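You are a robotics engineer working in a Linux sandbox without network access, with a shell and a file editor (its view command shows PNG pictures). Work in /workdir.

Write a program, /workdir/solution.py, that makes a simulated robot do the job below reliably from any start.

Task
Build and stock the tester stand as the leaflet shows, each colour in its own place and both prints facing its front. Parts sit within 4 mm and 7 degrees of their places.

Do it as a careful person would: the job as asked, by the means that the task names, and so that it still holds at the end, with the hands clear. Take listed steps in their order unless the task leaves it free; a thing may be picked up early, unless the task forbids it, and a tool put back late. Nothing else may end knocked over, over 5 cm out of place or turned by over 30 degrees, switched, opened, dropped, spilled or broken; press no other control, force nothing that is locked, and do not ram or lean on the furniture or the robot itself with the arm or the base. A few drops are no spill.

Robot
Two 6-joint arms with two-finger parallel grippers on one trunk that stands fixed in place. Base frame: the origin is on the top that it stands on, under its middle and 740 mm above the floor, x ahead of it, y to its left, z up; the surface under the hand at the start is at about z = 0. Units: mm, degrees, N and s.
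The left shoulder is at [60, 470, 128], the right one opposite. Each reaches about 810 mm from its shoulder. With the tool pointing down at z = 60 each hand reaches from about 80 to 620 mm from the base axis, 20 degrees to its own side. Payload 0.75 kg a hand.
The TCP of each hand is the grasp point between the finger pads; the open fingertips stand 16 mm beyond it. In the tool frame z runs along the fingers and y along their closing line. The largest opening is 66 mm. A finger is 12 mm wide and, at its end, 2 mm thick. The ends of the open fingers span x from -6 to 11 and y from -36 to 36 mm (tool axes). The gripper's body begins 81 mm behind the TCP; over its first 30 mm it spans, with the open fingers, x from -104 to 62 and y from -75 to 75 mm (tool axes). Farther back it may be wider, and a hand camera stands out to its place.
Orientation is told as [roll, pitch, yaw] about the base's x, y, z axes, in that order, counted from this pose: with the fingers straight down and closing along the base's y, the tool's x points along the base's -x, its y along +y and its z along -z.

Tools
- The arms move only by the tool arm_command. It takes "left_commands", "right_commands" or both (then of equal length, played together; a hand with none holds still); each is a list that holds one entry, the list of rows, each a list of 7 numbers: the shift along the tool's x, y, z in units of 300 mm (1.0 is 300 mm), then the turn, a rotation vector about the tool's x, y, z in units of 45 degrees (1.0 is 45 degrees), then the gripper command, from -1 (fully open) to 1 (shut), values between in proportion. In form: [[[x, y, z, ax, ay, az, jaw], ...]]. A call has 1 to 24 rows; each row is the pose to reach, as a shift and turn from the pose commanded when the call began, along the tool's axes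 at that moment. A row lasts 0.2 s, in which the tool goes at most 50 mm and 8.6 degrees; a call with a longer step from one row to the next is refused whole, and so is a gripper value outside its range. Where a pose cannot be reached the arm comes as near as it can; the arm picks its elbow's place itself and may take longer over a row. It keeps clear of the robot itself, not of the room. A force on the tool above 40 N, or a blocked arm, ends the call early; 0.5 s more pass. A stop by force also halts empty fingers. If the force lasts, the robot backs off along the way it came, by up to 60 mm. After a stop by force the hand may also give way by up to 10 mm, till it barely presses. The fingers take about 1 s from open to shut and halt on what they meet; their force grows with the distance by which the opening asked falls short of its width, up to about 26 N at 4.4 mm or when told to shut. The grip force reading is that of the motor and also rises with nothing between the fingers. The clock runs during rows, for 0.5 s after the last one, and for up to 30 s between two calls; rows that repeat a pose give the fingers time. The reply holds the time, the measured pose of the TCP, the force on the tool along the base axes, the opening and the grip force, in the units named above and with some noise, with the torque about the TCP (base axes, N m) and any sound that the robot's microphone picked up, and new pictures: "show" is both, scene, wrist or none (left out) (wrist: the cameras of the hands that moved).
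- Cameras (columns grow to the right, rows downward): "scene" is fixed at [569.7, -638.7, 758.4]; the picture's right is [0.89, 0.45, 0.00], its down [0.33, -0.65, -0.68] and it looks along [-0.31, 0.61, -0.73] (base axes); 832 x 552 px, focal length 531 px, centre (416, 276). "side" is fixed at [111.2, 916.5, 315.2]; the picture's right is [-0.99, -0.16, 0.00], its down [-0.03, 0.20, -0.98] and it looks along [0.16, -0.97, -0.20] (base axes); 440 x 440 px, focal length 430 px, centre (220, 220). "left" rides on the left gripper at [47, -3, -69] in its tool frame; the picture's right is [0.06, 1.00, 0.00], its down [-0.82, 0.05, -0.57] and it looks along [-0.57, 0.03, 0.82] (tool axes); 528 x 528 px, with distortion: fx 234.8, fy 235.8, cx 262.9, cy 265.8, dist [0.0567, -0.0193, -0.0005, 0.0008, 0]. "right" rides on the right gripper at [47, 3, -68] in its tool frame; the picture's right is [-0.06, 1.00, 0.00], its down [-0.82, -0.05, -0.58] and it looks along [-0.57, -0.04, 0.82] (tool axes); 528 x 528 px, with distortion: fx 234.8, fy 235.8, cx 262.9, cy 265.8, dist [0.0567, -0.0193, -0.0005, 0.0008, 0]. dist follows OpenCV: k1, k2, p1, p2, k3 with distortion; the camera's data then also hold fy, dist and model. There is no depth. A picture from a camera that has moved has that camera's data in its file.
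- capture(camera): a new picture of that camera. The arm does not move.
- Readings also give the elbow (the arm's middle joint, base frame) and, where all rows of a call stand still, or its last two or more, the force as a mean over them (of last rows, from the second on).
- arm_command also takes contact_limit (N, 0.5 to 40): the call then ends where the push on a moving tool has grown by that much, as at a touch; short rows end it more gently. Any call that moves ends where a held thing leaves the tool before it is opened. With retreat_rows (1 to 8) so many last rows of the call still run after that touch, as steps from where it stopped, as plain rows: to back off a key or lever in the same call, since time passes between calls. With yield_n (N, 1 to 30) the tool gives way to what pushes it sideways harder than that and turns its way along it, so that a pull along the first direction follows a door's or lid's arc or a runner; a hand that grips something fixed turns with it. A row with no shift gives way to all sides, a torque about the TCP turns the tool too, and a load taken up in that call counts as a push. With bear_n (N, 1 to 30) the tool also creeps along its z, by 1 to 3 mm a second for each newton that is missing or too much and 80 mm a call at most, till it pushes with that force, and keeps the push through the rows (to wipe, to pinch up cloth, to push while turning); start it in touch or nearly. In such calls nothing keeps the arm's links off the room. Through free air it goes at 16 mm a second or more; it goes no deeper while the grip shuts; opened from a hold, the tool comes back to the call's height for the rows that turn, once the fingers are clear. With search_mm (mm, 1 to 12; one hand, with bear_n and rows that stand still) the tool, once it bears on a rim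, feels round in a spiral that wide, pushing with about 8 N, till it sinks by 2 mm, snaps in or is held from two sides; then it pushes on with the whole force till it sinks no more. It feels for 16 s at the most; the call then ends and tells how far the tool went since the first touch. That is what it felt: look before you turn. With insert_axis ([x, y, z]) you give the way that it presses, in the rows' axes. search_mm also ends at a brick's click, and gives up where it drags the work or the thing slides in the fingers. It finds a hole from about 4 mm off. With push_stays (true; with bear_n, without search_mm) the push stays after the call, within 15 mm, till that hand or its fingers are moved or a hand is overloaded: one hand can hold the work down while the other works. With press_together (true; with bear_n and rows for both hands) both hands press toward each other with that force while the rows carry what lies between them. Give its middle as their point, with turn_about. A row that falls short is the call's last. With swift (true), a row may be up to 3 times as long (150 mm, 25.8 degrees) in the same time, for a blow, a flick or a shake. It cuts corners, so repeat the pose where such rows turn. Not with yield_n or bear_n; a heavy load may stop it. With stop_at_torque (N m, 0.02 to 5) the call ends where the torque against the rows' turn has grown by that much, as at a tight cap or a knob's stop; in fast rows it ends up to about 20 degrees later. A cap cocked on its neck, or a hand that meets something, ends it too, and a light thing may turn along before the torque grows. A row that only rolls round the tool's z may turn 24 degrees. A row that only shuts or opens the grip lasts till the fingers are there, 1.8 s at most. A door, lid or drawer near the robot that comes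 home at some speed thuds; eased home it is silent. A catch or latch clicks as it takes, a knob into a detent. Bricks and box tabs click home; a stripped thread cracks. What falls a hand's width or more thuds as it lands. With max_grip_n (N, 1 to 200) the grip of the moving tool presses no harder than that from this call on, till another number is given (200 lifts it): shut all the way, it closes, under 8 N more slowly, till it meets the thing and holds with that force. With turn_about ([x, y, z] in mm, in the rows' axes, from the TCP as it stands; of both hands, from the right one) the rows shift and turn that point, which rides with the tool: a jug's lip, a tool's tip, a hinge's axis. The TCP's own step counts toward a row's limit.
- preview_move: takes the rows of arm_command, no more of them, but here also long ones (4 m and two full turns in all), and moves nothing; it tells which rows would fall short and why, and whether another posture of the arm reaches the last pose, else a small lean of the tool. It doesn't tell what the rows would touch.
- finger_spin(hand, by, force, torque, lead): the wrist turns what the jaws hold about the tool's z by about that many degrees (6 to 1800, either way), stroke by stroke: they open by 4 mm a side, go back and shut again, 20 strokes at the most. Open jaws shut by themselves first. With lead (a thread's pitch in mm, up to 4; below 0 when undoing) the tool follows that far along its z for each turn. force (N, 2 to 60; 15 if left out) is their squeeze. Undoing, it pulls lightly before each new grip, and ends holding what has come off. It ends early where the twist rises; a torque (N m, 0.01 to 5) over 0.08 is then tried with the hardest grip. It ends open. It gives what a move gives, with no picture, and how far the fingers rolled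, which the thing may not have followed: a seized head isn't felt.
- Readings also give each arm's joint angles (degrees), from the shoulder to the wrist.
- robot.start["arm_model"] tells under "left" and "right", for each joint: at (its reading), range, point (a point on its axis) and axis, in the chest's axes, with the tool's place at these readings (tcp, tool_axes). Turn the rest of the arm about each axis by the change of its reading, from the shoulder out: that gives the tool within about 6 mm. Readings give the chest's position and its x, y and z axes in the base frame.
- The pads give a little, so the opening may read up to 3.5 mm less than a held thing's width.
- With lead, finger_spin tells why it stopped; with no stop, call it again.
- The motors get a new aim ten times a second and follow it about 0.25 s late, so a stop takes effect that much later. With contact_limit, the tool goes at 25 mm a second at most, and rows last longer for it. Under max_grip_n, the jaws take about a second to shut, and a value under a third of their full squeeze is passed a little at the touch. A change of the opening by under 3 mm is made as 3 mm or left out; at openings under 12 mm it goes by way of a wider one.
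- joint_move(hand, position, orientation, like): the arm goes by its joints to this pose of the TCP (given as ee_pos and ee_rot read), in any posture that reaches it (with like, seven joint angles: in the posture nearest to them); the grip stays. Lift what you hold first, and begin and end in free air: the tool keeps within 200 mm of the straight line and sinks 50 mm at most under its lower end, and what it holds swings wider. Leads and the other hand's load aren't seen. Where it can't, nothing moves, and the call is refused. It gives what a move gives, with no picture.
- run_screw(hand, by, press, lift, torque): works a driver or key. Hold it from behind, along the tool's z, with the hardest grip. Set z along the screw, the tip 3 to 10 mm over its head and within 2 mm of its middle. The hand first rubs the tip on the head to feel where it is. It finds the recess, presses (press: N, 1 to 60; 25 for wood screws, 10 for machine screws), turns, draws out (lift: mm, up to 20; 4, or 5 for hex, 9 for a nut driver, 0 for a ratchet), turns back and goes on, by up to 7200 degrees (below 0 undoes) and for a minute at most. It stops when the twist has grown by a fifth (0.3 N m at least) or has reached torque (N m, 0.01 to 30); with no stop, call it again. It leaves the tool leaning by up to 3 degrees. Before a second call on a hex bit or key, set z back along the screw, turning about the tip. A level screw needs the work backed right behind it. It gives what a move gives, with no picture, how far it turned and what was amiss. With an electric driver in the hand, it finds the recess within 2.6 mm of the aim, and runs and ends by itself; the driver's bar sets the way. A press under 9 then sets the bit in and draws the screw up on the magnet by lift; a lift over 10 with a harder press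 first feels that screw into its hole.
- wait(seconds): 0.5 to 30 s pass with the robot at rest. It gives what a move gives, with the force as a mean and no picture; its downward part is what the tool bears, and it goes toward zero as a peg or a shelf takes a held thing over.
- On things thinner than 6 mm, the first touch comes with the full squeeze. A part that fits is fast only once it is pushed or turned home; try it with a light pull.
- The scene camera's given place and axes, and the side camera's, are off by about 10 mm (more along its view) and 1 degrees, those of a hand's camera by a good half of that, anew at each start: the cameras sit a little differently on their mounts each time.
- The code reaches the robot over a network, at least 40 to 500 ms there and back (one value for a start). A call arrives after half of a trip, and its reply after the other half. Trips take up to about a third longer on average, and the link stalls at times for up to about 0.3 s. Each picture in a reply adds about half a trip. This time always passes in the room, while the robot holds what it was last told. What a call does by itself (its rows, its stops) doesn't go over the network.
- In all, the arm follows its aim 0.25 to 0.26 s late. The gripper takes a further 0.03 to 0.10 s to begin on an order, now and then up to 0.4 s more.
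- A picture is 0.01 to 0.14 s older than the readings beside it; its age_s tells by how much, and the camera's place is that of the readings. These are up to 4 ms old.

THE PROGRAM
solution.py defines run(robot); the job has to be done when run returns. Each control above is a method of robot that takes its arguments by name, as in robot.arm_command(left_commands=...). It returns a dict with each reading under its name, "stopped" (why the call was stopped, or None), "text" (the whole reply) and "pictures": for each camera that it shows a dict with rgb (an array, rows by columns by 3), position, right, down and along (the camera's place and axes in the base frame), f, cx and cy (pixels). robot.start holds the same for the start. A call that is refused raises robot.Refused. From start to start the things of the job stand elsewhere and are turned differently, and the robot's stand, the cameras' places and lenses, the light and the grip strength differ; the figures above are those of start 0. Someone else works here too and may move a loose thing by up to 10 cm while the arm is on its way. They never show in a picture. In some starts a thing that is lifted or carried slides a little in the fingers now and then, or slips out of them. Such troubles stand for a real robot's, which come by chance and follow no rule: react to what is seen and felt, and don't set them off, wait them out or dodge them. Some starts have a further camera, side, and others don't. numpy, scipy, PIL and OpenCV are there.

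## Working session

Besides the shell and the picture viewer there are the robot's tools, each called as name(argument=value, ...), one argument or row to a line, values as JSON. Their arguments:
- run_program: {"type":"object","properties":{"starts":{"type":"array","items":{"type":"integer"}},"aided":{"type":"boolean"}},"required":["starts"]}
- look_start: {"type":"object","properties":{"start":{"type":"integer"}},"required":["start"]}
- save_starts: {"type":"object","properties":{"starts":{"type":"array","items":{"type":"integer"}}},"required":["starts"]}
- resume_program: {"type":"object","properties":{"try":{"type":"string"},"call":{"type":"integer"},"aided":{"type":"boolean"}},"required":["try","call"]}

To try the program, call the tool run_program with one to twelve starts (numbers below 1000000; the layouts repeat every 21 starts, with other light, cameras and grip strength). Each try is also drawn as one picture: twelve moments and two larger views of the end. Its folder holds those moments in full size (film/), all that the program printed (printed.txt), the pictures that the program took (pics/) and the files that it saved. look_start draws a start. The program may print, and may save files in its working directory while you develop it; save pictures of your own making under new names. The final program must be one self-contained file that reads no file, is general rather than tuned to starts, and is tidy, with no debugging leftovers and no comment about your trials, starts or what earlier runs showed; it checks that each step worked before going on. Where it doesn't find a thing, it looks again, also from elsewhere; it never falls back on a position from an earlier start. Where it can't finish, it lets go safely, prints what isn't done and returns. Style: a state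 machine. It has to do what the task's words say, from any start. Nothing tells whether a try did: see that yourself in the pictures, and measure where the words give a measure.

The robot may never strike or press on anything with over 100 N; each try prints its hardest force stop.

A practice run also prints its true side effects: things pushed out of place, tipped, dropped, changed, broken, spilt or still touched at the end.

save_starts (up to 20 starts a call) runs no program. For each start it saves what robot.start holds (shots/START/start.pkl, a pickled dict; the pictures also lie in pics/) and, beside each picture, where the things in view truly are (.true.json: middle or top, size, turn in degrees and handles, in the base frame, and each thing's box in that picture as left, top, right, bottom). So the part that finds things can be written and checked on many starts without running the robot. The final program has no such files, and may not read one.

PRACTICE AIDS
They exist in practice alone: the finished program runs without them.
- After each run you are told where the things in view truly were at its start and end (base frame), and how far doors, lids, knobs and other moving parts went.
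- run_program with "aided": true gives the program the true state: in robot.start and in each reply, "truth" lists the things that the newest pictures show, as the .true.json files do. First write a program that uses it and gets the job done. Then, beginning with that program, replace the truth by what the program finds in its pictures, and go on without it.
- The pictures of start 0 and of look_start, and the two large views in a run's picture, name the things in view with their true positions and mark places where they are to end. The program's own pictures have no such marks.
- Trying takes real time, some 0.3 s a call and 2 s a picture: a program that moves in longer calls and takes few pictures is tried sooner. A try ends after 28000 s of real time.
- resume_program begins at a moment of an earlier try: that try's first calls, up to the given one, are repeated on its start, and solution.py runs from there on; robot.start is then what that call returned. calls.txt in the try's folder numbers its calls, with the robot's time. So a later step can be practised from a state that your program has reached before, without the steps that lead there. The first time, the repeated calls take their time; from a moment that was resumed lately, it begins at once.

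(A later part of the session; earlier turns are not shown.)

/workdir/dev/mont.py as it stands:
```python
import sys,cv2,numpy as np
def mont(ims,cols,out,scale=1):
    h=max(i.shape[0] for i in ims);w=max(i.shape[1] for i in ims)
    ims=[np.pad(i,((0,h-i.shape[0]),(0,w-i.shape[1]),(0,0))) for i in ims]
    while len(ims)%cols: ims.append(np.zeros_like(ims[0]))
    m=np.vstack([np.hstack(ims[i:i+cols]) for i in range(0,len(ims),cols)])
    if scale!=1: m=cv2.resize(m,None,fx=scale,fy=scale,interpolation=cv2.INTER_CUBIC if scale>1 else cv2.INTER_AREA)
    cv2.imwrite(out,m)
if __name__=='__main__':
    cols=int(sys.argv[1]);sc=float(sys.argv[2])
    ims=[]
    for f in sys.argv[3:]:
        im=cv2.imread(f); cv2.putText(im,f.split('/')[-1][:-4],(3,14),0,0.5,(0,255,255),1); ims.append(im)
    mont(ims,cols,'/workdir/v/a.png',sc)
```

```bash
cd /workdir && cat dev/src/50_parts* dev/src/60_find* 
```

```text
# ---------------------------------------------------------------- the kit
# Plinth frame: origin under its middle, x along the lipstick row, -y toward its front.
# Every part has its origin in the middle of its underside and the plinth's axes when it is in its place.

PLINTH_TOP = 22.0
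ROW_Y, HEADER_Y, STRIP_Y, POT_Y, PANEL_X = 18.0, 64.0, -68.0, -38.0, 104.0
LIPSTICK_X, POT_X = np.arange(6) * 31 - 77.5, np.array([-68.0, 0, 68])
SLOT_FLOOR, DECK_LEVEL, LIPSTICK_FLOOR, POT_FLOOR = 6.0, 62.0, 17.0, 15.0
PLINTH_BLOCK = block(232, 154, 0, PLINTH_TOP)

PLINTH_RIM = rim_edges(0, 0, 232, 154, PLINTH_TOP, WHITE, is_hole=False)
PLINTH_SLOTS = np.vstack([rim_edges(0, y, 171, 4.6, PLINTH_TOP - 1.3, WHITE) for y in (HEADER_Y, STRIP_Y)]
                         + [rim_edges(x, ROW_Y, 6.6, 56.8, PLINTH_TOP - 1.3, WHITE) for x in (-PANEL_X, PANEL_X)])
PLINTH_POCKETS = np.vstack([rim_edges(x, ROW_Y, 21.8, 21.8, PLINTH_TOP - 1.3, WHITE, 0.3) for x in LIPSTICK_X]
                           + [circle_edges(x, POT_Y, 20.8, PLINTH_TOP - 1.3, WHITE, 0.3) for x in POT_X])
DECK_HOLES = np.vstack([rim_edges(x, 0, 20.2, 20.2, 4.7, RED, 0.6) for x in LIPSTICK_X]
                       + [rim_edges(x, 0, 7.2, 21.2, 4.7, RED, 0.6) for x in (-PANEL_X, PANEL_X)])

# Rack frame: origin under its middle, x from the side panels toward the header card.
RACK_BLOCK = block(220, 195, 0, 16)
RACK_PLACES = {"first side panel": planar(-70.5, -40, -90, 4), "second side panel": planar(-70.5, 40, -90, 4),
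               "front strip": planar(19.5, 0, -90, 4), "header card": planar(94.5, 0, -90, 4)}
REST_SOLIDS = [block(136, 12, -14, 0), block(12, 80, -14, 0, -62), block(12, 80, -14, 0, 62)]

# Leaflet frame: origin at the middle of its foot, x away from the reader.
LEAFLET_SOLIDS = [block(50, 424, 0, 326, 23).at(turn(y=35)), block(130, 424, 0, 100, 135)]
LEAFLET_PAGE = shift(z=2.5) @ turn(y=35) @ turn(z=-90) @ turn(x=90)
PLAN_ON_PAGE = shift(131.5, 46.5) @ np.diag([0.4635, 0.4635, 1, 1])


def level_outline(solid, eye, contrast):
    edges = box_edges(solid, eye, contrast)
    return edges[edges[:, 5] == 0]


def plinth_outline(eye):
    return level_outline(PLINTH_BLOCK, eye, (-0.5, 0, 0.8))


def plinth_edges(eye):
    rim = PLINTH_RIM.copy()
    rim[wall_slant(rim, eye) > 0, 12] = 0.3
    holes = np.vstack([PLINTH_SLOTS, PLINTH_POCKETS])
    slant = wall_slant(holes, eye)
    return np.vstack([rim, holes[(slant > -0.9) & (slant < np.where(holes[:, 12] < 1, 0.25, 0.7))]])


def rack_edges(eye):
    return level_outline(RACK_BLOCK, eye, BLUISH)


def leaflet_edges(eye):
    """The lower right corner of the leaflet with the red bar of its view from above."""
    corner = [line_edge((40, 0, 0), (210, 0, 0), (0, 1, 0), WHITE), line_edge((210, 0, 0), (210, 110, 0), (-1, 0, 0), WHITE)]
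    bar = rim_edges(131.5, 55, 107, 26.5, 0, RED, is_hole=False)
    return placed_edges(np.vstack(corner + [bar]), LEAFLET_PAGE)


class Kind:
    """What all parts of one sort have in common."""

    solids, symmetries = (), (0,)
    width, margin, slack = 0.0, 6.0, 4.0
    depth, lift = PLINTH_TOP - SLOT_FLOOR, 24.0

    def __init__(self):
        grips = [(shift(*point) @ attitudes([azimuth], [tilt])[0] @ shift(*-PINCH), cost + tilt_cost(tilt))
                 for point, azimuth, tilts, cost in self.pinches() for tilt in tilts]
        self.grips, self.grip_costs = (np.array(column) for column in zip(*grips))
        self.turned_grips = np.array([abs((turn(z=angle) @ self.grips)[:, None] - self.grips).sum((2, 3)).argmin(1)
                                      for angle in self.symmetries])
        self.skin = with_room(np.vstack([solid.surface(14) for solid in self.solids]), 2.0)

    def pinches(self):
        """Where the part may be pinched: the point, the azimuth of the tool, its tilts and a cost."""
        raise NotImplementedError

    def edges(self, eye, colour):
        raise NotImplementedError


def tilt_cost(tilt):
    """Small tilts are best, and those that turn the camera toward the part's side."""
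    return (abs(tilt + 5) / 20) ** 2 * (2 if tilt > 0 else 1)


class Panel(Kind):
    solids, symmetries = (block(6, 56, 0, 56), block(6, 20, 56, 68)), (0, 180)
    width = 6.0

    def pinches(self):
        return [((0, 0, 44), azimuth, range(-50, 41, 10), 0) for azimuth in (90, -90)]

    def edges(self, eye, colour):
        found = []
        for solid, other in zip(self.solids, self.solids[::-1]):
            edges = box_edges(solid, eye, DARK, bevel=0.4, step=3)
            beyond = eye + (edges[:, :3] - eye) * 3
            found.append(edges[~other.hides(eye, beyond, 0.8)])
        return np.vstack(found)


class Deck(Kind):
    solids, symmetries = (block(232, 56, 0, 6),), (0, 180)
    width, margin, slack = 56.0, 5.0, 5.0
    depth = 12.0

    def pinches(self):
        return [((x, 0, 1), azimuth, range(-40, 31, 10), abs(x) / 8) for azimuth in (0, 180) for x in (0, -18, 18, -36, 36)]

    def edges(self, eye, colour):
        holes = DECK_HOLES.copy()
        slant = wall_slant(holes, eye)
        holes[slant > 0, 2] = 1.3
        return np.vstack([box_edges(self.solids[0], eye, RED), holes[abs(slant) < 0.9]])


class Lipstick(Kind):
    solids, symmetries = (block(19, 19, 0, 74),), (0, 90, 180, 270)
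    width, margin, slack = 19.0, 5.0, 2.0
    depth = DECK_LEVEL + 6 - LIPSTICK_FLOOR

    def pinches(self):
        return [((0, 0, 63), azimuth, (-60, -50, -40, -30, -20, -10, 0, 15, 30, 45), 0) for azimuth in (0, 90, 180, 270)]

    def edges(self, eye, colour):
        edges = box_edges(self.solids[0], eye, ANY, bevel=0.8, creases=0.4, step=3)
        edges[(edges[:, 2] < 17) & (edges[:, 12] == 1), 9:12] = DARK
        edges[(edges[:, 2] < 1) & (edges[:, 5] == 0), 12] = 0.4
        band = rim_edges(0, 0, 19, 19, 18, DARK, 1.5, step=2)
        band = band[(band[:, 6:9] * (eye - band[:, :3])).sum(1) > 0.1 * norm(eye)]
        band[:, 6:9] = -UP
        return np.vstack([edges, band])


class Pot(Kind):
    solids, symmetries = (block(40, 40, 0, 28, is_round=True),), range(0, 360, 15)
    width, margin, slack = 40.0, 5.0, 2.5
    depth = PLINTH_TOP - POT_FLOOR
    CONTRASTS = dict(green=(-0.8, 0.7, 0), yellow=(0.35, 0.4, -0.85), blue=(-0.7, 0, 0.7))

    def pinches(self):
        return [((0, 0, 17), azimuth, range(-50, 31, 10), 0) for azimuth in range(0, 360, 15)]

    def edges(self, eye, colour):
        top, lower = (circle_edges(0, 0, radius, z, self.CONTRASTS[colour], is_hole=False, count=60)
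                      for radius, z in ((19.7, 27.3), (20, 15.4)))
        return np.where(wall_slant(top, eye)[:, None] > 0, lower, top)


class Card(Kind):
    """A white board whose print is on its -y face."""

    width = 4.0

    def __init__(self, height):
        self.height, self.solids = height, (block(170, 4, 0, height),)
        super().__init__()

    def pinches(self):
        return [((x, 0, self.height - 11), azimuth, range(-50, 41, 10), abs(x) / 25)
                for azimuth in (0, 180) for x in (0, -34, 34, -60, 60)]

    def edges(self, eye, colour):
        edges = box_edges(self.solids[0], eye, BRIGHT, creases=1.0)
        is_crease = ~edges[:, 9:12].any(1)
        on_print = (edges[:, 1] < 0) & (abs(edges[:, 4]) < 0.5) & (eye[1] < -2)
        edges[on_print, 6:9] = (self.solids[0].place[:3, 3] - edges[on_print, :3]) * [1, 0, 1] * (1 - abs(edges[on_print, 3:6]))
        edges[on_print, 6:9] /= norm(edges[on_print, 6:9])[:, None]
        edges[on_print, 9:12] = RED
        return edges[on_print | ~is_crease]


PANEL, DECK, LIPSTICK, POT, HEADER, STRIP = Panel(), Deck(), Lipstick(), Pot(), Card(135), Card(36)


class Part:
    """One part of the kit: where it is, and where it belongs in the plinth's frame."""

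    def __init__(self, name, kind, place, colour=None):
        self.name, self.kind, self.place, self.colour = name, kind, place, colour
        self.seat = None

    def solids(self):
        return [solid.at(self.place) for solid in self.kind.solids]

    def edges(self, eye):
        return self.kind.edges(eye, self.colour)

# ---------------------------------------------------------------- finding things

def ground_grid(x_range, y_range, z, cell):
    x, y = np.meshgrid(np.arange(*x_range, cell), np.arange(*y_range, cell))
    return np.stack([x, y, np.full(x.shape, float(z))], -1)


def table_colour(view):
    """The colour of the wooden top in this view."""
    colours, valid = view.colours_at(ground_grid((0, 560), (-520, 420), 0, 8))
    red, green, blue = np.moveaxis(colours + 1, -1, 0)
    wooden = valid & (red > 1.05 * green) & (green > 1.15 * blue) & (red < 1.6 * green) & (green > 40)
    return np.median(colours[wooden], 0) if wooden.sum() > 20 else np.array([185.0, 145.0, 100.0])


def best_placements(evidence, grid, inside, yaws, count):
    """Slides a shape over a map of evidence for and against it; `inside` weighs points of the shape's frame."""
    cell = grid[0, 1, 0] - grid[0, 0, 0]
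    reach = int(160 / cell) * cell
    around = ground_grid((-reach, reach + 1), (-reach, reach + 1), 0, cell)
    scores = np.array([cv2.filter2D(evidence.astype(np.float32), -1, inside(apply(turn(z=-yaw), around)).astype(np.float32),
                                    borderType=cv2.BORDER_CONSTANT) for yaw in yaws])
    found = []
    for _ in range(count):
        k, row, column = np.unravel_index(scores.argmax(), scores.shape)
        found.append(planar(*grid[row, column, :2], yaws[k]))
        near = abs((yaws - yaws[k] + 90) % 180 - 90) < 25
        scores[near[:, None, None] & (norm(grid - grid[row, column]) < 35)] = -np.inf
    return found


def rectangle(width, depth, border):
    def inside(points):
        excess = np.maximum(abs(points[..., 0]) - width / 2, abs(points[..., 1]) - depth / 2)
        return np.where(excess < 0, 1.0, np.where(excess < border, -1.0, 0.0))
    return inside


def leeway(camera, place, mm, degrees, slack):
    """The covariance of a thing that stands on the table, seen by a camera whose own pose is a little off."""
    return spread((mm, mm, 0.01), (0.01, 0.01, degrees)) + moved(spread(*slack), inv(place) @ camera)


def find_plinth(view, occluders=()):
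    """Searches the whole view for the plinth, though the hand may be tilted well off its reading."""
    grid = ground_grid((20, 560), (-280, 320), PLINTH_TOP, 4)
    table, wrist = table_colour(view), apply(view.arm.tool(view.q), (0, 0, -view.arm.chain.hand))
    for roll, pitch in sorted(itertools.product((0, -5, 5, -10, 10), repeat=2), key=norm)[:13]:
        camera = shift(*wrist) @ turn(roll, pitch) @ shift(*-wrist) @ view.camera
        colours, valid = view.colours_at(grid, camera)
        ratio = (colours + 2) / table
        evidence = np.clip(np.minimum(np.log(ratio[..., 2] / ratio[..., 0]) - 0.25, ratio[..., 1] - 0.7) * 8, -1, 1) * valid
        matches = []
        for guess in best_placements(evidence, grid, rectangle(232, 154, 20), np.arange(0, 180, 5), 2):
            covariance = leeway(camera, guess, 15, 6, (10, 5))
            rough = match_edges(view, camera, plinth_outline, guess, covariance, (30, 20, 14, 9, 6), occluders).place
            for flip in (turn(), turn(z=180)):
                matches.append(match_edges(view, camera, plinth_edges, guess @ flip, moved(covariance, flip),
                                           (10, 7, 5, 3, 2, 2), occluders, start=rough @ flip))
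        best = max(matches, key=lambda match: match.support * min(match.count, 250))
        if best.support > 0.88 and best.count > 150:
            best.place = view.camera @ inv(camera) @ best.place
            return best
    return None


def calibrate(arms, sightings, plinth):
    """Finds the arms' joint errors, their cameras' mounts and the plinth's place from views of the plinth.

    A sighting is a view, the plinth's pose in its camera's frame and the covariance of that pose.
    Returns the plinth's place and how badly each sighting fits, in standard deviations.
    """
    size = len(Arm.CALIBRATION_SPREAD)
    groups = []
    for index, arm in enumerate(arms):
        own = [k for k, sighting in enumerate(sightings) if sighting[0].arm is arm]
        if own:
            seen = np.array([sightings[k][1] for k in own])
            noise = [sightings[k][2] + moved(spread(0.25, 0.05), inv(sightings[k][1])) for k in own]
            groups.append((index, own, np.array([sightings[k][0].q for k in own]), seen, inv(np.linalg.cholesky(noise))))

    def misses(unknowns):
        result = np.zeros((len(sightings), 6))
        for index, own, q, seen, whiten in groups:
            calibration = unknowns[index * size:(index + 1) * size] * Arm.CALIBRATION_SPREAD
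            cameras = arms[index].tool(q, calibration) @ arms[index].mount(calibration)
            result[own] = (whiten @ untwist(inv(cameras @ seen) @ planar(*unknowns[-3:]))[..., None])[..., 0]
        return result

    def residuals(unknowns):
        result = misses(unknowns)
        return np.r_[(result / (1 + (result ** 2).mean(1, keepdims=True) / 4) ** 0.25).ravel(), unknowns[:-3]]

    first = np.r_[np.concatenate([arm.calibration / Arm.CALIBRATION_SPREAD for arm in arms]), plinth[:2, 3], yaw_of(plinth)]
    unknowns = least_squares(residuals, first, method="lm").x
    for index, arm in enumerate(arms):
        arm.calibration = unknowns[index * size:(index + 1) * size] * Arm.CALIBRATION_SPREAD
    return planar(*unknowns[-3:]), norm(misses(unknowns)) / np.sqrt(6)
```

```bash
cd /workdir && cat dev/src/70_cell* dev/src/80_transfer* dev/truthy.py dev/exp8.py dev/rec.py dev/build.sh dev/off.py
```

```text
# ---------------------------------------------------------------- the two arms in their room

POST = block(90, 90, 0, 700, is_round=True)
UNSEEN = [block(700, 1300, 0, 80, 300), block(330, 700, 0, 145, 300, 440),
          *(solid.at(planar(425, y, 0)) for solid in LEAFLET_SOLIDS for y in (-100, 300, 700))]


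class Cell:
    """Both arms, what stands around them, and safe travel among it."""

    def __init__(self, robot):
        self.robot = robot
        self.arms = [Arm(robot, "left"), Arm(robot, "right")]
        self.fixtures = {"post": [POST], "unseen": UNSEEN}
        self.plinth = None
        self.parts = []

    def other(self, arm):
        return self.arms[arm is self.arms[0]]

    def obstacles(self, arm, ignored=()):
        """What this arm has to keep clear of; without an arm, all but the robot."""
        solids = [solid for group in self.fixtures.values() for solid in group]
        if arm is not None:
            solids += arm_solids(self.other(arm))
            ignored = (*ignored, arm.held)
        if self.plinth is not None:
            solids.append(PLINTH_BLOCK.at(self.plinth))
        return solids + [solid for part in self.parts if part not in ignored for solid in part.solids()]

    def skin(self, arm):
        if arm.held is None:
            return hand_skin(arm.opening)
        carried = arm.held.kind.skin
        return np.vstack([hand_skin(arm.held.kind.width), with_room(apply(inv(arm.grip), carried[:, :3]), carried[:, 3])])

    def travel(self, arm, goal):
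        """Takes the arm through free air to these joint readings."""
        skin, solids = self.skin(arm), self.obstacles(arm)
        path = plan_path(arm, goal, skin, solids, 12) or plan_path(arm, goal, skin, solids, 3)
        if path is None:
            raise Setback("no free way for the %s arm" % arm.name)
        before = path[-2] if len(path) > 1 else arm.q
        if arm.follow(path):
            raise Setback("the %s arm was stopped on its way" % arm.name)
        arm.learn_bias(before)

    def park(self, arm):
        goal = arm.joints(pose(TOOL_DOWN, arm.chain.shoulder * [0, 0.92, 0] + [280, 0, 230]))
        if abs(goal - arm.q)[:3].max() > 3 * DEG:
            self.travel(arm, goal)

    def free(self, arm, tools, room=15.0):
        """Those of the tool poses that the arm reaches with room to spare."""
        tools = tools[arm.reaches(tools)]
        if not len(tools):
            return tools
        return tools[arm_clearance(arm, arm.joints(tools), self.skin(arm), self.obstacles(arm)) >= room]

    def nearest(self, arm, tools):
        """The joint readings of the tool pose that takes the least travel and the least bent wrist."""
        q = arm.joints(tools)
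        return q[(abs(q - arm.q) @ [2, 2, 2, 1, 1, 0.4] + abs(q[:, 3])).argmin()]

    def find_mounts(self):
        for arm in self.arms:
            mount = find_mount(View(self.robot.start["pictures"][arm.name], arm))
            for x in (260, 200, 320):
                if mount is None:
                    self.travel(arm, arm.joints(pose(TOOL_DOWN, (x, arm.chain.shoulder[1] * 0.6, 230))))
                    mount = find_mount(arm.look())
            if mount is None:
                raise Setback("the %s camera does not show the fingers" % arm.name)
            arm.rough_mount = mount

    def first_sight_of_plinth(self, arm):
        for x, y in ((270, 20), (340, 20), (190, 20), (270, 120), (270, -80)):
            tools = self.free(arm, viewpoints(arm, (x, y, 0), (340,), attitudes((-30, 0, 30), (0,), (-20, -10, 0, 10, 20))))
            if len(tools):
                self.travel(arm, self.nearest(arm, tools))
                view = arm.look()
                match = find_plinth(view)
                if match:
                    return view, match
        raise Setback("the plinth is not to be seen")

    def calibrate(self):
        """Learns where each hand truly is by looking at the plinth from many postures."""
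        sightings = []
        for arm in self.arms:
            self.park(self.other(arm))
            view, match = self.first_sight_of_plinth(arm)
            sightings.append((view, inv(view.camera) @ match.place, match.covariance))
            self.plinth = calibrate(self.arms, sightings, levelled(match.place))[0]
            tools = self.free(arm, viewpoints(arm, self.plinth[:3, 3], (215, 270), attitudes(
                range(-180, 180, 20), (-30, -15, 0, 15, 30), (-25, 0, 25))), 22)
            for goal in sorted(informative(arm, tools, 8), key=lambda q: q[5]):
                self.travel(arm, goal)
                view = arm.look()
                match = find_plinth(view)
                if match:
                    sightings.append((view, inv(view.camera) @ match.place, match.covariance))
                    self.plinth, misses = calibrate(self.arms, sightings, self.plinth)
            print(arm.name, misses.round(1))

    def view_of(self, arm, target, distances, orientations, room=15.0):
        """A picture of the target from the handiest of these viewpoints, or None if none is to be had."""
        tools = self.free(arm, viewpoints(arm, target, distances, orientations), room)
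        if not len(tools):
            return None
        self.travel(arm, self.nearest(arm, tools))
        return arm.look()


# ---------------------------------------------------------------- choosing a grip

STAND_OFF = 45.0


def station_costs(cell, arm, part, place, opening, rise, backing):
    """For each grip of the part at this place: how awkward it is, infinite where it can't be had."""
    kind = part.kind
    tools = place @ kind.grips
    stations = np.array([tools, shift(z=rise) @ tools, shift(z=-4) @ tools, tools @ shift(z=-backing)])
    costs = np.full(len(tools), np.inf)
    usable = arm.reaches(stations.reshape(-1, 4, 4)).reshape(4, -1).all(0)
    if usable.any():
        solids = cell.obstacles(None, (part,)) + [solid.at(place) for solid in kind.solids]
        q = arm.joints(stations[:, usable].reshape(-1, 4, 4)).reshape(4, -1, 6)
        room = np.min([arm_clearance(arm, angles, hand_skin(opening), solids[:-len(kind.solids)]) for angles in q[[0, 3]]], 0)
        body = hand_skin(opening)[hand_skin(opening)[:, 2] < -55]
        room = np.minimum(room, clearance(tools[usable], body, solids[-len(kind.solids):]))
        strain = (np.maximum(0, 45 - q[:, :, 2].min(0) / DEG) / 12) ** 2 + (np.maximum(0, 35 - q[:, :, 4].min(0) / DEG) / 12) ** 2
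        strain += (q[0, :, 3] / DEG / 45) ** 2 + (np.maximum(0, abs(q[0, :, 5]) / DEG - 150) / 12) ** 2
        costs[usable] = np.where(room > -0.5, strain + (np.maximum(0, 5 - room) / 2) ** 2, np.inf)
    return costs


def best_transfer(cell, part, goal, arms):
    """The least awkward way to take the part to the goal: its cost, the arm, the grip and the part's pose there."""
    kind, options = part.kind, [(np.inf, None, None, None)]
    for arm in arms:
        taking = kind.grip_costs + station_costs(cell, arm, part, part.place, kind.width + 2 * kind.margin, kind.lift, STAND_OFF)
        if np.isfinite(taking).any():
            leaving = station_costs(cell, arm, part, goal, kind.width + 2 * kind.slack, kind.depth + 12, 20)
            costs = taking + leaving[kind.turned_grips]
            turning, grip = np.unravel_index(costs.argmin(), costs.shape)
            options.append((costs.min(), arm, kind.grips[grip], goal @ turn(z=kind.symmetries[turning])))
    return min(options, key=lambda option: option[0])


# ---- dev only: world from truth
ORDER=['beige','pink','orange','red','purple','brown'];POTS=['green','yellow','blue']
def tplace(t): return planar(t['centre'][0],t['centre'][1],t['yaw'],t['foot_top_z'][0])
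def from_truth(c,things,T=np.eye(4),leaflet=None):
    by={}
    for t in things:
        if not any(u['centre']==t['centre'] for u in by.get(t['name'],[])): by.setdefault(t['name'],[]).append(t)
    P=lambda n,i=0:T@tplace(by[n][i])
    parts=[]
    def add(name,kind,place,seat,colour=None):
        p=Part(name,kind,place,colour);p.seat=seat;parts.append(p)
    for i in(0,1): add('side panel',PANEL,P('side panel',i),shift((-1,1)[i]*PANEL_X,ROW_Y,SLOT_FLOOR))
    add('lipstick deck',DECK,P('lipstick deck'),shift(0,ROW_Y,DECK_LEVEL))
    for n,x in zip(ORDER,LIPSTICK_X): add(n+' lipstick',LIPSTICK,P(n+' lipstick'),shift(x,ROW_Y,LIPSTICK_FLOOR),n)
    for n,x in zip(POTS,POT_X): add(n+' balm pot',POT,P(n+' balm pot'),shift(x,POT_Y,POT_FLOOR),n)
    add('header card',HEADER,P('header card'),shift(0,HEADER_Y,SLOT_FLOOR))
    add('front strip',STRIP,P('front strip'),shift(0,STRIP_Y,SLOT_FLOOR))
    c.parts=parts
    if c.plinth is None: c.plinth=P('tester plinth')
    rack=P('header card')@inv(RACK_PLACES['header card'])
    if leaflet is None: leaflet=by.get('leaflet',[None])[0]
    c.fixtures={'post':[POST],'rack':[RACK_BLOCK.at(rack)],'rest':[s.at(P('lipstick deck')) for s in REST_SOLIDS],'beyond':[block(500,400,0,145,400,640)]}
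    if leaflet: c.fixtures['leaflet']=[s.at(T@planar(leaflet['centre'][0]-96,leaflet['centre'][1],leaflet['yaw']+90)) for s in LEAFLET_SOLIDS]
def now(arm,part,T):
    ts=[t for t in arm.reply.get('truth',[]) if t['name']==part.name]
    if not ts: return None
    return min(ts,key=lambda t:norm(apply(T,t['centre'])-apply(part.place,(0,0,part.kind.solids[0].half[2]))))
def tru(arm,part,T):
    t=now(arm,part,T)
    return t and (t['centre'],t['yaw'],t['tilt'],t['foot_top_z'])
def tw(T): return untwist(T)/np.repeat([1,DEG],3)
def in_hand(view,arm,loose):
    part=arm.held;pinch=arm.grip@shift(*PINCH)
    cov=moved(spread((loose,.15,loose),(.5,loose,.4)),pinch)+moved(spread(.15,.1),arm.grip@arm.mount())
    return match_edges(view,arm.mount(),part.edges,inv(arm.grip),cov,(3,2,2))
def sink(arm,held,top,goal,k):
    point=inv(held)[:3,3]
    left=lambda:(inv(goal)@arm.tool()@inv(held))[2,3]
    aim=arm.aim.copy();aim[1]=arm.raised_by_shoulder(arm.q,point,k.depth-6.5-left())[1]+arm.bias[1]+arm.FRICTION[1]
    arm.play(list(np.linspace(arm.aim,aim,6)[1:])+[aim])
    out=[];stuck=0;asked=k.depth-6.5
    half=max(k.solids[0].half[:2])
    while True:
        r=left();out.append('%.1f(%d)'%(r,stuck))
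        if r<1.5 or stuck>=5: break
        stuck=stuck+1 if r>asked+3 else 0
        asked=max(r-9,-3.5)
        share=np.clip((r-5)/(k.depth-5),0,1)
        base=shift(z=asked)@goal@twist(share*untwist(inv(goal)@top))
        if stuck:
            a=.5+.5*stuck;b=min(a/half/DEG,1.5) if k is not POT else 0
            offs=[planar(a*np.cos(t),a*np.sin(t),b*np.sin(1.5*t)) for t in np.arange(1,7)*np.pi/3+stuck]+[np.eye(4)]
            st=arm.follow(arm.joints(np.array([base@o@held for o in offs])))
        else: st=arm.glide(base@held,5)
        if st: out.append('STOP');break
    print(' sink',*out,tw(inv(goal)@arm.tool()@inv(held)))
    return left()
def run(robot):
    c=Cell(robot);L,R=c.arms
    c.find_mounts();TAG['tag']='cal';c.calibrate()
    note('cal',cals=[a.calibration for a in c.arms],mounts=[a.rough_mount for a in c.arms],plinth=c.plinth)
    things=[t for o in LOG for t in o.get('truth',[])]
    T=c.plinth@inv(tplace([t for t in things if t['name']=='tester plinth'][0]))
    from_truth(c,things,T);seated=[]
    for part in c.parts:
      k=part.kind
      for attempt in range(3):
        cost,arm,grip,goal=best_transfer(c,part,c.plinth@part.seat,c.arms)
        if not np.isfinite(cost): print(part.name,'no way');break
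        print('==',part.name,arm.name,round(cost,1),'tilt',round(np.arctan2(-grip[2,0],-grip[2,2])/DEG),'call',len(LOG))
        c.park(c.other(arm))
        arm.opening=k.width+2*k.margin
        TAG['tag']='pre '+part.name
        c.travel(arm,arm.joints(part.place@grip@shift(z=-STAND_OFF-10)))
        gone=False
        for back in (STAND_OFF+10,{PANEL:32}.get(k,20)):
            if back<40: arm.glide(part.place@grip@shift(z=-back));arm.settle(part.place@grip@shift(z=-back),PINCH,1.2,2,1)
            v=arm.look()
            m=match_edges(v,v.camera,part.edges,part.place,leeway(v.camera,part.place,3,3,(.5,.2)),(10,7,5,3,2,2) if back>40 else (5,3,2,2),c.obstacles(arm,(part,)))
            print(' pre',tw(inv(part.place)@m.place),round(m.support,2),m.count)
            note('pre',name=part.name,guess=part.place,fit=m.place,grip=grip)
            t=now(arm,part,T)
            if t and norm((T@tplace(t))[:2,3]-part.place[:2,3])>8:
                print(' MOVED',t);part.place=T@tplace(t);gone=True
                if k is DECK: c.fixtures['rest']=c.fixtures['rest']
                break
            if m.support>.6: part.place=levelled(m.place,part.place[2,3])
        if gone: arm.glide(arm.tool()@shift(z=-30));continue
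        g=part.place@grip
        arm.glide(g);ok=arm.settle(g,PINCH,1.,1.5,.8,4)
        arm.set_opening(0,7)
        err=tw(inv(g@shift(*PINCH))@arm.tool()@shift(*PINCH))
        print(' shut gap',arm.gap,ok,err)
        grip=g=grip@shift(*PINCH)@shift(err[0],0,err[2])@turn(y=err[4])@shift(*-PINCH)
        arm.held,arm.grip=part,grip
        TAG['tag']='lift '+part.name
        arm.glide(shift(z=k.lift)@arm.tool())
        def hand(what):
            v=arm.look();m=in_hand(v,arm,1.);part.place=arm.tool()@inv(grip)
            note(what,name=part.name,grip=grip,fit=m.place,plinth=c.plinth,goal=goal)
            t=now(arm,part,T);mid=(0,0,sum(t['foot_top_z'])/2-t['foot_top_z'][0]) if t else 0
            print(' hand',tw(inv(m.place)@inv(grip))*-1,round(m.support,2),m.count,'gap',arm.gap,t and (t['tilt'],(apply(T,t['centre'])-apply(part.place,mid)).round(1)))
            return v
        hand('lift')
        if arm.gap<k.width-4: print('LOST',tru(arm,part,T));return
        TAG['tag']='over '+part.name
        rel=inv(c.plinth)@goal;point=inv(grip)[:3,3]
        c.travel(arm,arm.joints(shift(z=k.depth+16)@goal@grip))
        for tries in range(3):
          for stage in range(2):
            v=hand('over' if stage==0 else 'hover')
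            if arm.gap<k.width-4: print('LOST',tru(arm,part,T));return
            occ=[s for p in c.parts for s in p.solids()]
            pm=match_edges(v,v.camera,plinth_edges,c.plinth,leeway(v.camera,c.plinth,2,.5,(1,.3)),(8,5,3,2,2),occ)
            print(' target',tw(inv(goal)@pm.place@rel),round(pm.support,2),pm.count)
            goal=pm.place@rel;top=goal
            if k is LIPSTICK:
                d=c.parts[2];dm=match_edges(v,v.camera,d.edges,pm.place@d.seat,spread((1.5,1,.5),(.5,.3,.5)),(6,4,3,2,2),[s for p in c.parts if p is not d for s in p.solids()])
                top=dm.place@inv(d.seat)@rel;print(' deck',tw(inv(goal)@top),round(dm.support,2),dm.count)
            entry=shift(z=k.depth-1)@top@grip
            hover=arm.tool(arm.raised_by_shoulder(arm.joints(entry),point,5.5))
            if stage==0: arm.glide(hover)
            n=len(LOG);ok=arm.settle(hover,point,(1,.45)[stage],1.5,(.6,.35)[stage])
            TAG['tag']='hover '+part.name
          print(' hover',ok,len(LOG)-n,arm.error(hover,point)/np.repeat([1,DEG],3))
          r=sink(arm,grip,top,goal,k)
          TAG['tag']='seated '+part.name;arm.look()
          if r<3: break
          arm.relax();arm.glide(shift(z=k.depth+12)@top@grip)
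        else: print('FAILED');return
        arm.relax()
        arm.set_opening(k.width+2*k.slack,6);arm.held=None;part.place=goal
        arm.glide(arm.tool()@shift(z=-STAND_OFF))
        TAG['tag']='done '+part.name;v=arm.look()
        seated.append((part,rel))
        pm=match_edges(v,v.camera,plinth_edges,c.plinth,leeway(v.camera,c.plinth,2,.5,(1,.3)),(8,5,3,2,2),[s for p in c.parts for s in p.solids()])
        if pm.support>.8 and pm.count>80: c.plinth=levelled(pm.place)
        for p,r in seated: p.place=c.plinth@r
        note('done',name=part.name,place=part.place,plinth=c.plinth)
        t=now(arm,part,T);tp=[t for t in arm.reply['truth'] if t['name']=='tester plinth']
        print(' done',t and tp and (apply(inv(tplace(tp[0])),tplace(t)[:3,3])-part.seat[:3,3],t['yaw']-tp[0]['yaw'],t['tilt']),tp and (tp[0]['centre'],tp[0]['yaw']))
        break
      else: return
      if not np.isfinite(cost) and k in(PANEL,DECK): return
    c.park(L);c.park(R)


# ---- dev only: recording
import pickle, time, traceback
LOG = []
TAG = {}


class Recorder:
    def __init__(self, robot):
        self._robot, self.start, self.Refused = robot, robot.start, robot.Refused
        self._keep(robot.start, 'start', {})

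    def _keep(self, o, name, kw):
        d = {k: v for k, v in o.items() if k != 'pictures'}
        d['pictures'] = {c: {a: b for a, b in p.items() if a != 'rgb'} for c, p in o.get('pictures', {}).items()}
        d.update(call=name, args=kw, tag=TAG.get('tag'))
        LOG.append(d)

    def __getattr__(self, name):
        def call(**kw):
            o = getattr(self._robot, name)(**kw)
            self._keep(o, name, kw)
            return o
        return call


NOTES = []


def note(kind, **kw):
    NOTES.append(dict(kind=kind, at=len(LOG) - 1, **kw))


_run = run
_print = print


def print(*a):
    with open('out.txt', 'a') as f:
        _print(*a, file=f)


def run(robot):
    np.set_printoptions(suppress=True, linewidth=220, precision=2)
    t0 = time.process_time()
    try:
        _run(Recorder(robot))
    except Exception:
        print(traceback.format_exc())
        _print(traceback.format_exc()[-300:])
    _print('calls', len(LOG), 'pictures', sum(len(o['pictures']) for o in LOG), 'cpu', round(time.process_time() - t0), 't', LOG[-1].get('t'))
    pickle.dump(LOG, open('log.pkl', 'wb'))
    pickle.dump(NOTES, open('notes.pkl', 'wb'))
#!/bin/bash
# build.sh [extra files]: dev build with recorder;  build.sh final: the real thing
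cd /workdir
if [ "$1" = final ]; then cat dev/src/*.py > solution.py; else cat dev/src/*.py "$@" dev/rec.py > solution.py; fi
python3 -m py_compile solution.py && wc -l solution.py
import sys,pickle,glob,json,time,types
sys.path.insert(0,'/workdir/dev')
exec(''.join(open(f).read() for f in sorted(glob.glob('/workdir/dev/src/*.py'))))
from mont import mont
np.set_printoptions(suppress=True,linewidth=220,precision=2)
def load(d):
    log=pickle.load(open(d+'/log.pkl','rb'))
    fs={c:sorted(glob.glob(d+f'/pics/*_{c}.png')) for c in('left','right','scene','side')}
    n={c:0 for c in fs}
    for o in log:
        for c,p in o.get('pictures',{}).items():
            p['file']=fs[c][n[c]];n[c]+=1
    return log
def mkarms(start): 
    r=types.SimpleNamespace(start=start);return [Arm(r,'left'),Arm(r,'right')]
def mkview(o,arm):
    p=dict(o['pictures'][arm.name])
    if 'rgb' not in p: p['rgb']=cv2.imread(p['file'])[:,:,::-1]
    arm.read(o);v=View(p,arm);v.file=p.get('file','');v.rgb=p['rgb'];return v
def draw(v,items=(),scale=1,gain=1.0,mask=False):
    im=cv2.convertScaleAbs(np.ascontiguousarray(v.rgb[:,:,::-1]),alpha=gain)
    if mask: im[cv2.morphologyEx(v.usable,cv2.MORPH_GRADIENT,np.ones((2,2),'u1'))>0]=(255,255,0)
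    im=cv2.resize(im,None,fx=scale,fy=scale,interpolation=cv2.INTER_CUBIC)
    for model,place,*rest in items:
        cam=rest[0] if rest else v.camera
        e=model(apply(inv(place),cam[:3,3]))
        for u in v.project(apply(inv(cam)@place,e[:,:3])):
            u=((u+.5)*scale-.5).round().astype(int)
            if 0<=u[0]<im.shape[1] and 0<=u[1]<im.shape[0]: im[u[1]:u[1]+1+(scale>1),u[0]:u[0]+1+(scale>1)]=(0,255,0)
    cv2.putText(im,getattr(v,'file','')[-13:-4],(3,14),0,0.5,(0,255,255),1)
    return im
def tw(T): return untwist(T)/np.repeat([1,DEG],3)
def mounted(start):
    arms=mkarms(start)
    for a in arms: a.rough_mount=find_mount(mkview(start,a))
    return arms
def truth(o,name): return [t for t in o['truth'] if t['name']==name]
class EndOfLog(Exception): pass
class Replay:
    Refused=RuntimeError
    def __init__(s,d,quiet=False): s.log=load(d);s.i=0;s.start=s._get(0);s.quiet=quiet
    def _get(s,i):
        o=dict(s.log[i]);o['pictures']={c:dict(p,rgb=cv2.imread(p['file'])[:,:,::-1]) for c,p in o['pictures'].items()};return o
    def __getattr__(s,name):
        def call(**kw):
            s.i+=1
            if s.i>=len(s.log): raise EndOfLog()
            if s.log[s.i]['call']!=name or s.log[s.i]['args'].get('show')!=kw.get('show'): raise EndOfLog('diverged at %d'%s.i)
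            return s._get(s.i)
        return call
def calibrated(d):
    log=load(d);notes=pickle.load(open(d+'/notes.pkl','rb'));arms=mkarms(log[0]);n=[n for n in notes if n['kind']=='cal'][-1]
    for a,c,m in zip(arms,n['cals'],n['mounts']): a.calibration=np.r_[c,np.zeros(21-len(c))];a.rough_mount=m
    return log,arms,n['plinth'],notes
def tagged(log,arms,*tags): return [mkview(o,a) for o in log if o['tag'] in tags for a in arms if a.name in o['pictures']]
def rectify(v,plane,xr,yr,s=5,cam=None,tick=10,gamma=1):
    cam=v.camera if cam is None else cam
    x,y=np.meshgrid(np.arange(xr[0],xr[1],1/s),np.arange(yr[1],yr[0],-1/s))
    u=v.project(apply(inv(cam)@plane,np.stack([x,y,0*x],-1))).astype('f4')
    im=cv2.remap(np.ascontiguousarray(v.rgb[:,:,::-1]),u,None,cv2.INTER_CUBIC);im=(255*(im/255.)**gamma).astype('u1')
    for a in range(-300,300,tick):
        if xr[0]<a<xr[1]:
            c=int(round((a-xr[0])*s));im[::6,c]=(0,255,0);cv2.putText(im,str(a),(c+1,10),0,.35,(0,255,255))
        if yr[0]<a<yr[1]:
            r=int(round((yr[1]-a)*s));im[r,::6]=(0,255,0);cv2.putText(im,str(a),(1,r-1),0,.35,(0,255,255))
    return im
XZ=turn(x=90);YZ=turn(z=90)@turn(x=90)
```

View /workdir/start0/pics/000_scene.png

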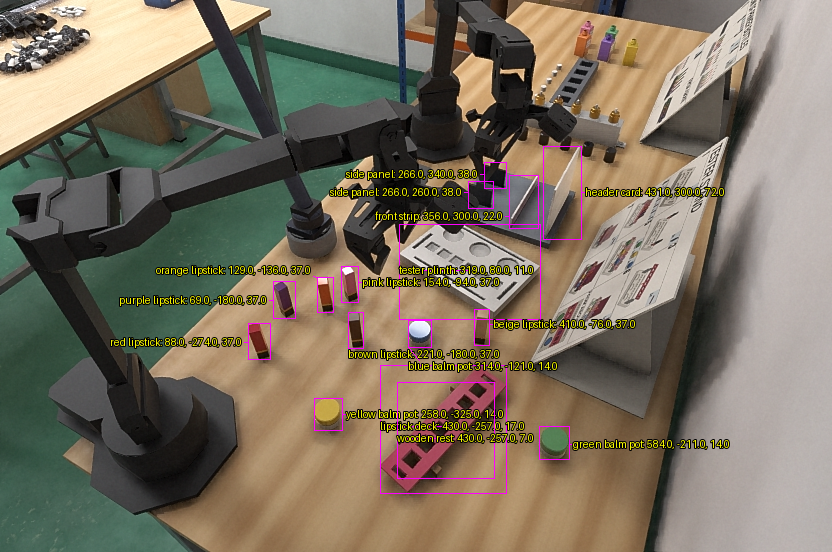

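```bash
cd /workdir && ls runs && cat dev/exp9.py dev/exp6.py && cat runs/013_start4/out.txt runs/013_start12/out.txt
```

```text
003_start13
004_start13
005_start13
005_start17
006_start34
007_start13
008_start13
009_start17
010_start17
011_start0
011_start1
011_start11
011_start14
011_start15
011_start4
011_start5
011_start8
012_start4
013_start12
013_start4
014_start12
014_start13
014_start4
015_start12
015_start13
015_start4
016_start13
def run(robot):
    c=Cell(robot);L,R=c.arms;rng=np.random.default_rng(0)
    c.park(R);a=L
    home=a.joints(pose(TOOL_DOWN,(300,200,220)))
    def do(kind,aims,**kw):
        q0,a0=a.q,a.aim;a.play(aims);note(kind,q0=q0,a0=a0,q=a.q,aim=a.aim,force=a.force,**kw)
    d=np.array([1,-.3,-.3,1,1,1])*DEG
    for step,rows,n in((.03,2,25),(.1,2,25),(.1,8,20),(.3,2,25),(.8,2,14)):
        c.travel(a,home-d*step*n/2-d*2);a.play([a.aim+2*d]*3)
        for i in range(n): do('creep',[a.aim+step*d]*rows,step=step,rows=rows)
    c.travel(a,home-d*6)
    for i in range(22):
        aim=home+d*(i*.4-4);T=a.chain.forward(aim)
        r=robot.joint_move(hand='left',position=T[:3,3].tolist(),orientation=Rotation.from_matrix(T[:3,:3]@TOOL_DOWN.T).as_euler('xyz',degrees=True).tolist())
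        q0=a.q;a.read(r);a.aim=aim;note('jm',q0=q0,q=a.q,aim=aim,force=a.force,t=r['t'])
    print(r['text'])
    for i in range(14): do('creep',[a.aim+.3*d]*2,step=.31,rows=2)
def run(robot):
    c=Cell(robot);L,R=c.arms
    c.find_mounts();TAG['tag']='cal';c.calibrate()
    note('cal',cals=[a.calibration for a in c.arms],mounts=[a.rough_mount for a in c.arms],plinth=c.plinth)
    TAG['tag']='survey'
    def sweep(a,spots):
        for x,y,d in spots:
            for att in (attitudes([0],[0]),attitudes((-20,0,20),(-12,0,12),(-12,0,12)),attitudes((-30,0,30),(-25,0,25),(-25,0,25))):
                if c.view_of(a,(x,y,0),(d,),att): break
            else: print('none',x,y)
    sweep(R,[(100,-110,330),(270,-130,330),(440,-130,330),(550,-230,330),(500,-380,330),(370,-390,330),(230,-390,330),(80,-300,330)])
    TAG['tag']='leaflet'
    if not c.view_of(R,(520,-110,50),(280,),attitudes((0,20),(-25,))): print('no leaflet view')
    TAG['tag']='survey'
    c.park(R)
    sweep(L,[(90,130,330),(220,230,340),(350,230,340),(470,100,330)])cat: runs/013_start4/out.txt: No such file or directory
cat: runs/013_start12/out.txt: No such file or directory
```

```bash
cd /workdir && ls runs/013_start4 runs/016_start13; cat runs/013_start4/printed.txt | head -80; cat runs/013_start12/printed.txt | head -60
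```

```text
runs/013_start4:
calls.txt
film
film.png
log.pkl
notes.pkl
pics
printed.txt
solution.py

runs/016_start13:
calls.txt
film
film.png
log.pkl
notes.pkl
out.txt
pics
printed.txt
solution.py
left [0.7 0.5 1.  0.6 0.7 0.5 0.8 0.9 0.4]
right [0.7 0.5 1.  0.6 0.7 0.5 0.8 0.9 0.4 0.5 0.9 0.7 0.7 0.9 1.4 0.7 0.7 3. ]
== side panel left 0.1 tilt 0 call 41
 pre [ 0.36  4.61  0.02  0.06 -0.02  0.26] 0.55 47
 pre [ 0.72 -0.12  0.04  0.01 -0.07 -0.03] 0.75 36
 shut gap 4.8 True [-0.89 -0.76 -0.42  0.12 -0.12  0.65]
 hand [ 1.23 -0.07  0.29  0.01 -1.16  0.2 ] 0.79 43 gap 4.8 (0, array([-0.6,  0.4, -0.1]))
 hand [ 0.51 -0.39  0.18 -0.68 -0.41  0.05] 0.64 44 gap 4.8 (1, array([-1.2,  0.5,  0.6]))
 target [ 0.2  -0.15 -0.1  -0.05  0.03  0.02] 0.96 198
 hand [ 1.13 -0.25  0.01 -0.08 -1.01  0.08] 0.79 43 gap 4.8 (1, array([-1.1,  0.5,  1.6]))
 target [-0.22  0.09  0.02  0.06 -0.05  0.  ] 0.93 160
 hover False 12 [ 0.92 -3.58  4.95 -0.71 -0.1  -0.03]
 sink 14.7(0) 1.3(1) [ 0.43 -0.55  1.33 -0.02 -0.13 -0.11]
 done (array([-0.47, -0.37,  0.  ]), 0.0, 0) ([161.0, 21.0, 11.0], 82.0)
== side panel left 0.1 tilt 0 call 81
 pre [ 1.13  0.7   0.06  0.03 -0.14  0.28] 0.76 45
 pre [-0.23 -0.23 -0.03  0.02 -0.05 -0.07] 0.83 35
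 shut gap 4.9 False [-0.06 -1.16 -0.97  0.12 -0.2   0.1 ]
 hand [ 1.21 -0.8   0.36 -0.18 -1.17  0.19] 0.74 43 gap 4.8 (1, array([-1. ,  0.3, -0.5]))
 hand [ 0.82 -0.86  0.27 -0.12 -0.69  0.16] 0.81 42 gap 4.8 (0, array([-0.3,  1.5,  0.9]))
 target [0.7  0.04 0.7  0.01 0.09 0.02] 0.97 222
 hand [ 0.38 -1.16  0.14 -0.65 -0.24  0.1 ] 0.63 43 gap 4.8 (1, array([-0.4,  0.8,  0.9]))
 target [ 0.06 -0.17 -0.09  0.03 -0.06  0.12] 0.94 199
 hover True 3 [-0.15  0.28 -0.15  0.07  0.01  0.18]
 sink 8.4(0) -1.4(0) [-0.53  0.22 -1.38 -0.14  0.41 -0.11]
 done (array([-0.44, -0.42,  0.  ]), -180.0, 0) ([160.0, 21.0, 11.0], 82.0)
== lipstick deck right 0.1 tilt 10 call 110
 pre [ 0.69  0.67 -1.12 -0.01  0.25 -0.13] 0.96 185
 pre [-0.23 -0.18 -1.34 -0.03  0.22  0.  ] 0.91 170
 shut gap 55.2 True [ 0.82  1.69 -0.94 -0.25  0.07  0.11]
 hand [ 0.56 -0.   -1.37 -0.08  0.47 -0.  ] 0.79 167 gap 55.2 (0, array([-1.1,  1.4, -0.1]))
 hand [ 0.47  0.17 -2.11  0.16  1.94 -0.02] 0.32 168 gap 55.0 (1, array([-0.6, -0.7, -7.7]))
 target [ 1.16 -0.36 -0.99  0.27 -0.07 -0.13] 1.0 91
 hand [ 0.65  0.16 -2.03  0.15  1.78 -0.01] 0.31 168 gap 55.0 (0, array([-0.5, -0.4, -6. ]))
 target [-0.22 -0.08  0.17 -0.   -0.03  0.1 ] 1.0 90
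 hover True 8 [ 0.1   0.41 -1.17  0.04  0.04  0.03]
 sink 7.9(0) 6.4(0) 6.6(1) 6.3(2) 6.1(3) 6.1(4) 6.1(5) [ 4.46  0.71  6.13 -0.12 -1.32  0.12]
 hand [ 0.53  0.12 -0.78  0.01  0.3  -0.19] 0.22 167 gap 55.0 (1, array([-0.5, -0.6, -7.4]))
 target [ 1.67  0.05  0.12 -0.01 -0.09 -0.23] 1.0 94
 hand [ 0.41  0.12 -0.73  0.02  0.12 -0.17] 0.22 167 gap 55.0 (0, array([ 0. ,  0. , -6.6]))
 target [-0.15  0.22 -0.05  0.02  0.02  0.07] 1.0 91
 hover True 0 [-0.27 -0.28  0.14 -0.09  0.27  0.17]
 sink 6.0(0) 5.7(0) 5.8(1) 5.6(2) 5.5(3) 5.4(4) 5.5(5) [ 2.69  0.18  5.53  0.06 -1.25  0.11]
 hand [ 0.22  0.26 -1.77  0.23  1.48 -0.1 ] 0.33 168 gap 55.0 (1, array([-0.7, -0.6, -7.3]))
 target [-0.04  0.02 -0.01 -0.01  0.01 -0.05] 1.0 93
 hand [ 0.64  0.24 -1.85  0.23  1.29 -0.01] 0.36 168 gap 55.0 (0, array([-1.1, -0.3, -4.8]))
 target [-0.   -0.1   0.04  0.   -0.01 -0.  ] 1.0 91
 hover True 0 [-0.24  0.35  0.03  0.05 -0.04 -0.1 ]
 sink 6.7(0) 4.8(0) 5.0(1) 4.8(2) 5.0(3) 5.0(4) 5.2(5) [ 2.11  0.03  5.2   0.17 -0.93  0.01]
FAILED
calls 177 pictures 48 cpu 58 t 385.3
left [0.8 0.4 0.4 0.7 0.5 0.7 0.6 1.4 0.4]
right [0.8 0.4 0.4 0.7 0.5 0.7 0.6 1.4 0.4 0.7 0.9 0.3 0.3 0.4 0.3 0.5 0.6 0.6]
== side panel left 0.1 tilt 0 call 41
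 pre [ 0.1   2.81 -0.23  0.08 -0.09 -0.  ] 0.6 47
 pre [-0.06  2.18 -0.31  0.06 -0.02 -0.12] 0.67 46
 shut gap 5.0 True [-0.18 -0.26 -0.72  0.    0.24 -0.11]
 hand [-1.1   0.85  0.4   0.41  0.96  0.13] 0.74 43 gap 5.0 (1, array([-2.5,  0.1,  0.2]))
 hand [-0.25 -0.63 -0.81 -0.58 -0.13  0.19] 0.17 42 gap 5.0 (1, array([ 0.1, -0.5, -6.4]))
 target [ 0.17 -0.05 -0.19 -0.13 -0.02  0.03] 0.81 161
 hand [ 0.08 -0.48  0.48  0.09  0.09 -0.09] 0.16 43 gap 5.0 (0, array([ 0.1, -0.7, -5.6]))
 target [ 0.11  0.07 -0.1   0.06 -0.03 -0.02] 0.81 147
 hover False 12 [-0.1   0.98 -0.85  0.23 -0.07  0.03]
 sink 10.7(0) 5.6(0) 5.5(1) 5.5(2) 5.5(3) 5.6(4) 5.6(5) [ 0.04 -3.6   5.6  -0.95  0.02  0.08]
 hand [-1.38  2.19 -1.45  1.61  0.71  0.15] 0.91 43 gap 5.0 (1, array([ 0.5,  0.2, -5.4]))
 target [ 0.2   1.25 -0.15 -0.04  0.07 -0.27] 0.79 152
 hand [-1.25 -0.06 -1.28 -0.36  0.67  0.15] 0.48 42 gap 5.0 (0, array([ 0. , -0.2, -5.6]))
 target [ 0.43 -0.1   0.21 -0.03 -0.1  -0.07] 0.77 149
 hover True 1 [ 0.02  0.32 -0.7  -0.02  0.04  0.19]
 sink 8.3(0) 5.2(0) 5.3(1) 5.3(2) 5.4(3) 5.4(4) 5.4(5) [-0.16 -4.76  5.38 -1.48  0.05  0.07]
 hand [-1.51 -0.36 -1.19 -0.53  0.98  0.14] 0.5 42 gap 5.0 (2, array([-0.5,  0.1, -6.1]))
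 target [-0.07  2.55  0.21  0.11  0.07 -0.64] 0.79 148
 hand [-1.35 -0.43 -1.17 -0.56  0.83  0.16] 0.48 42 gap 5.0 (1, array([-0.8, -0.5, -5.8]))
 target [ 0.22  0.13 -0.4   0.03 -0.01 -0.01] 0.79 143
 hover True 0 [ 0.19 -0.06  0.92  0.09 -0.04 -0.02]
 sink 8.6(0) 5.7(0) 5.4(1) 5.4(2) 5.3(3) 5.3(4) 5.3(5) [-0.22 -3.49  5.33 -1.28 -0.02 -0.08]
FAILED
calls 106 pictures 34 cpu 42 t 254.9
```

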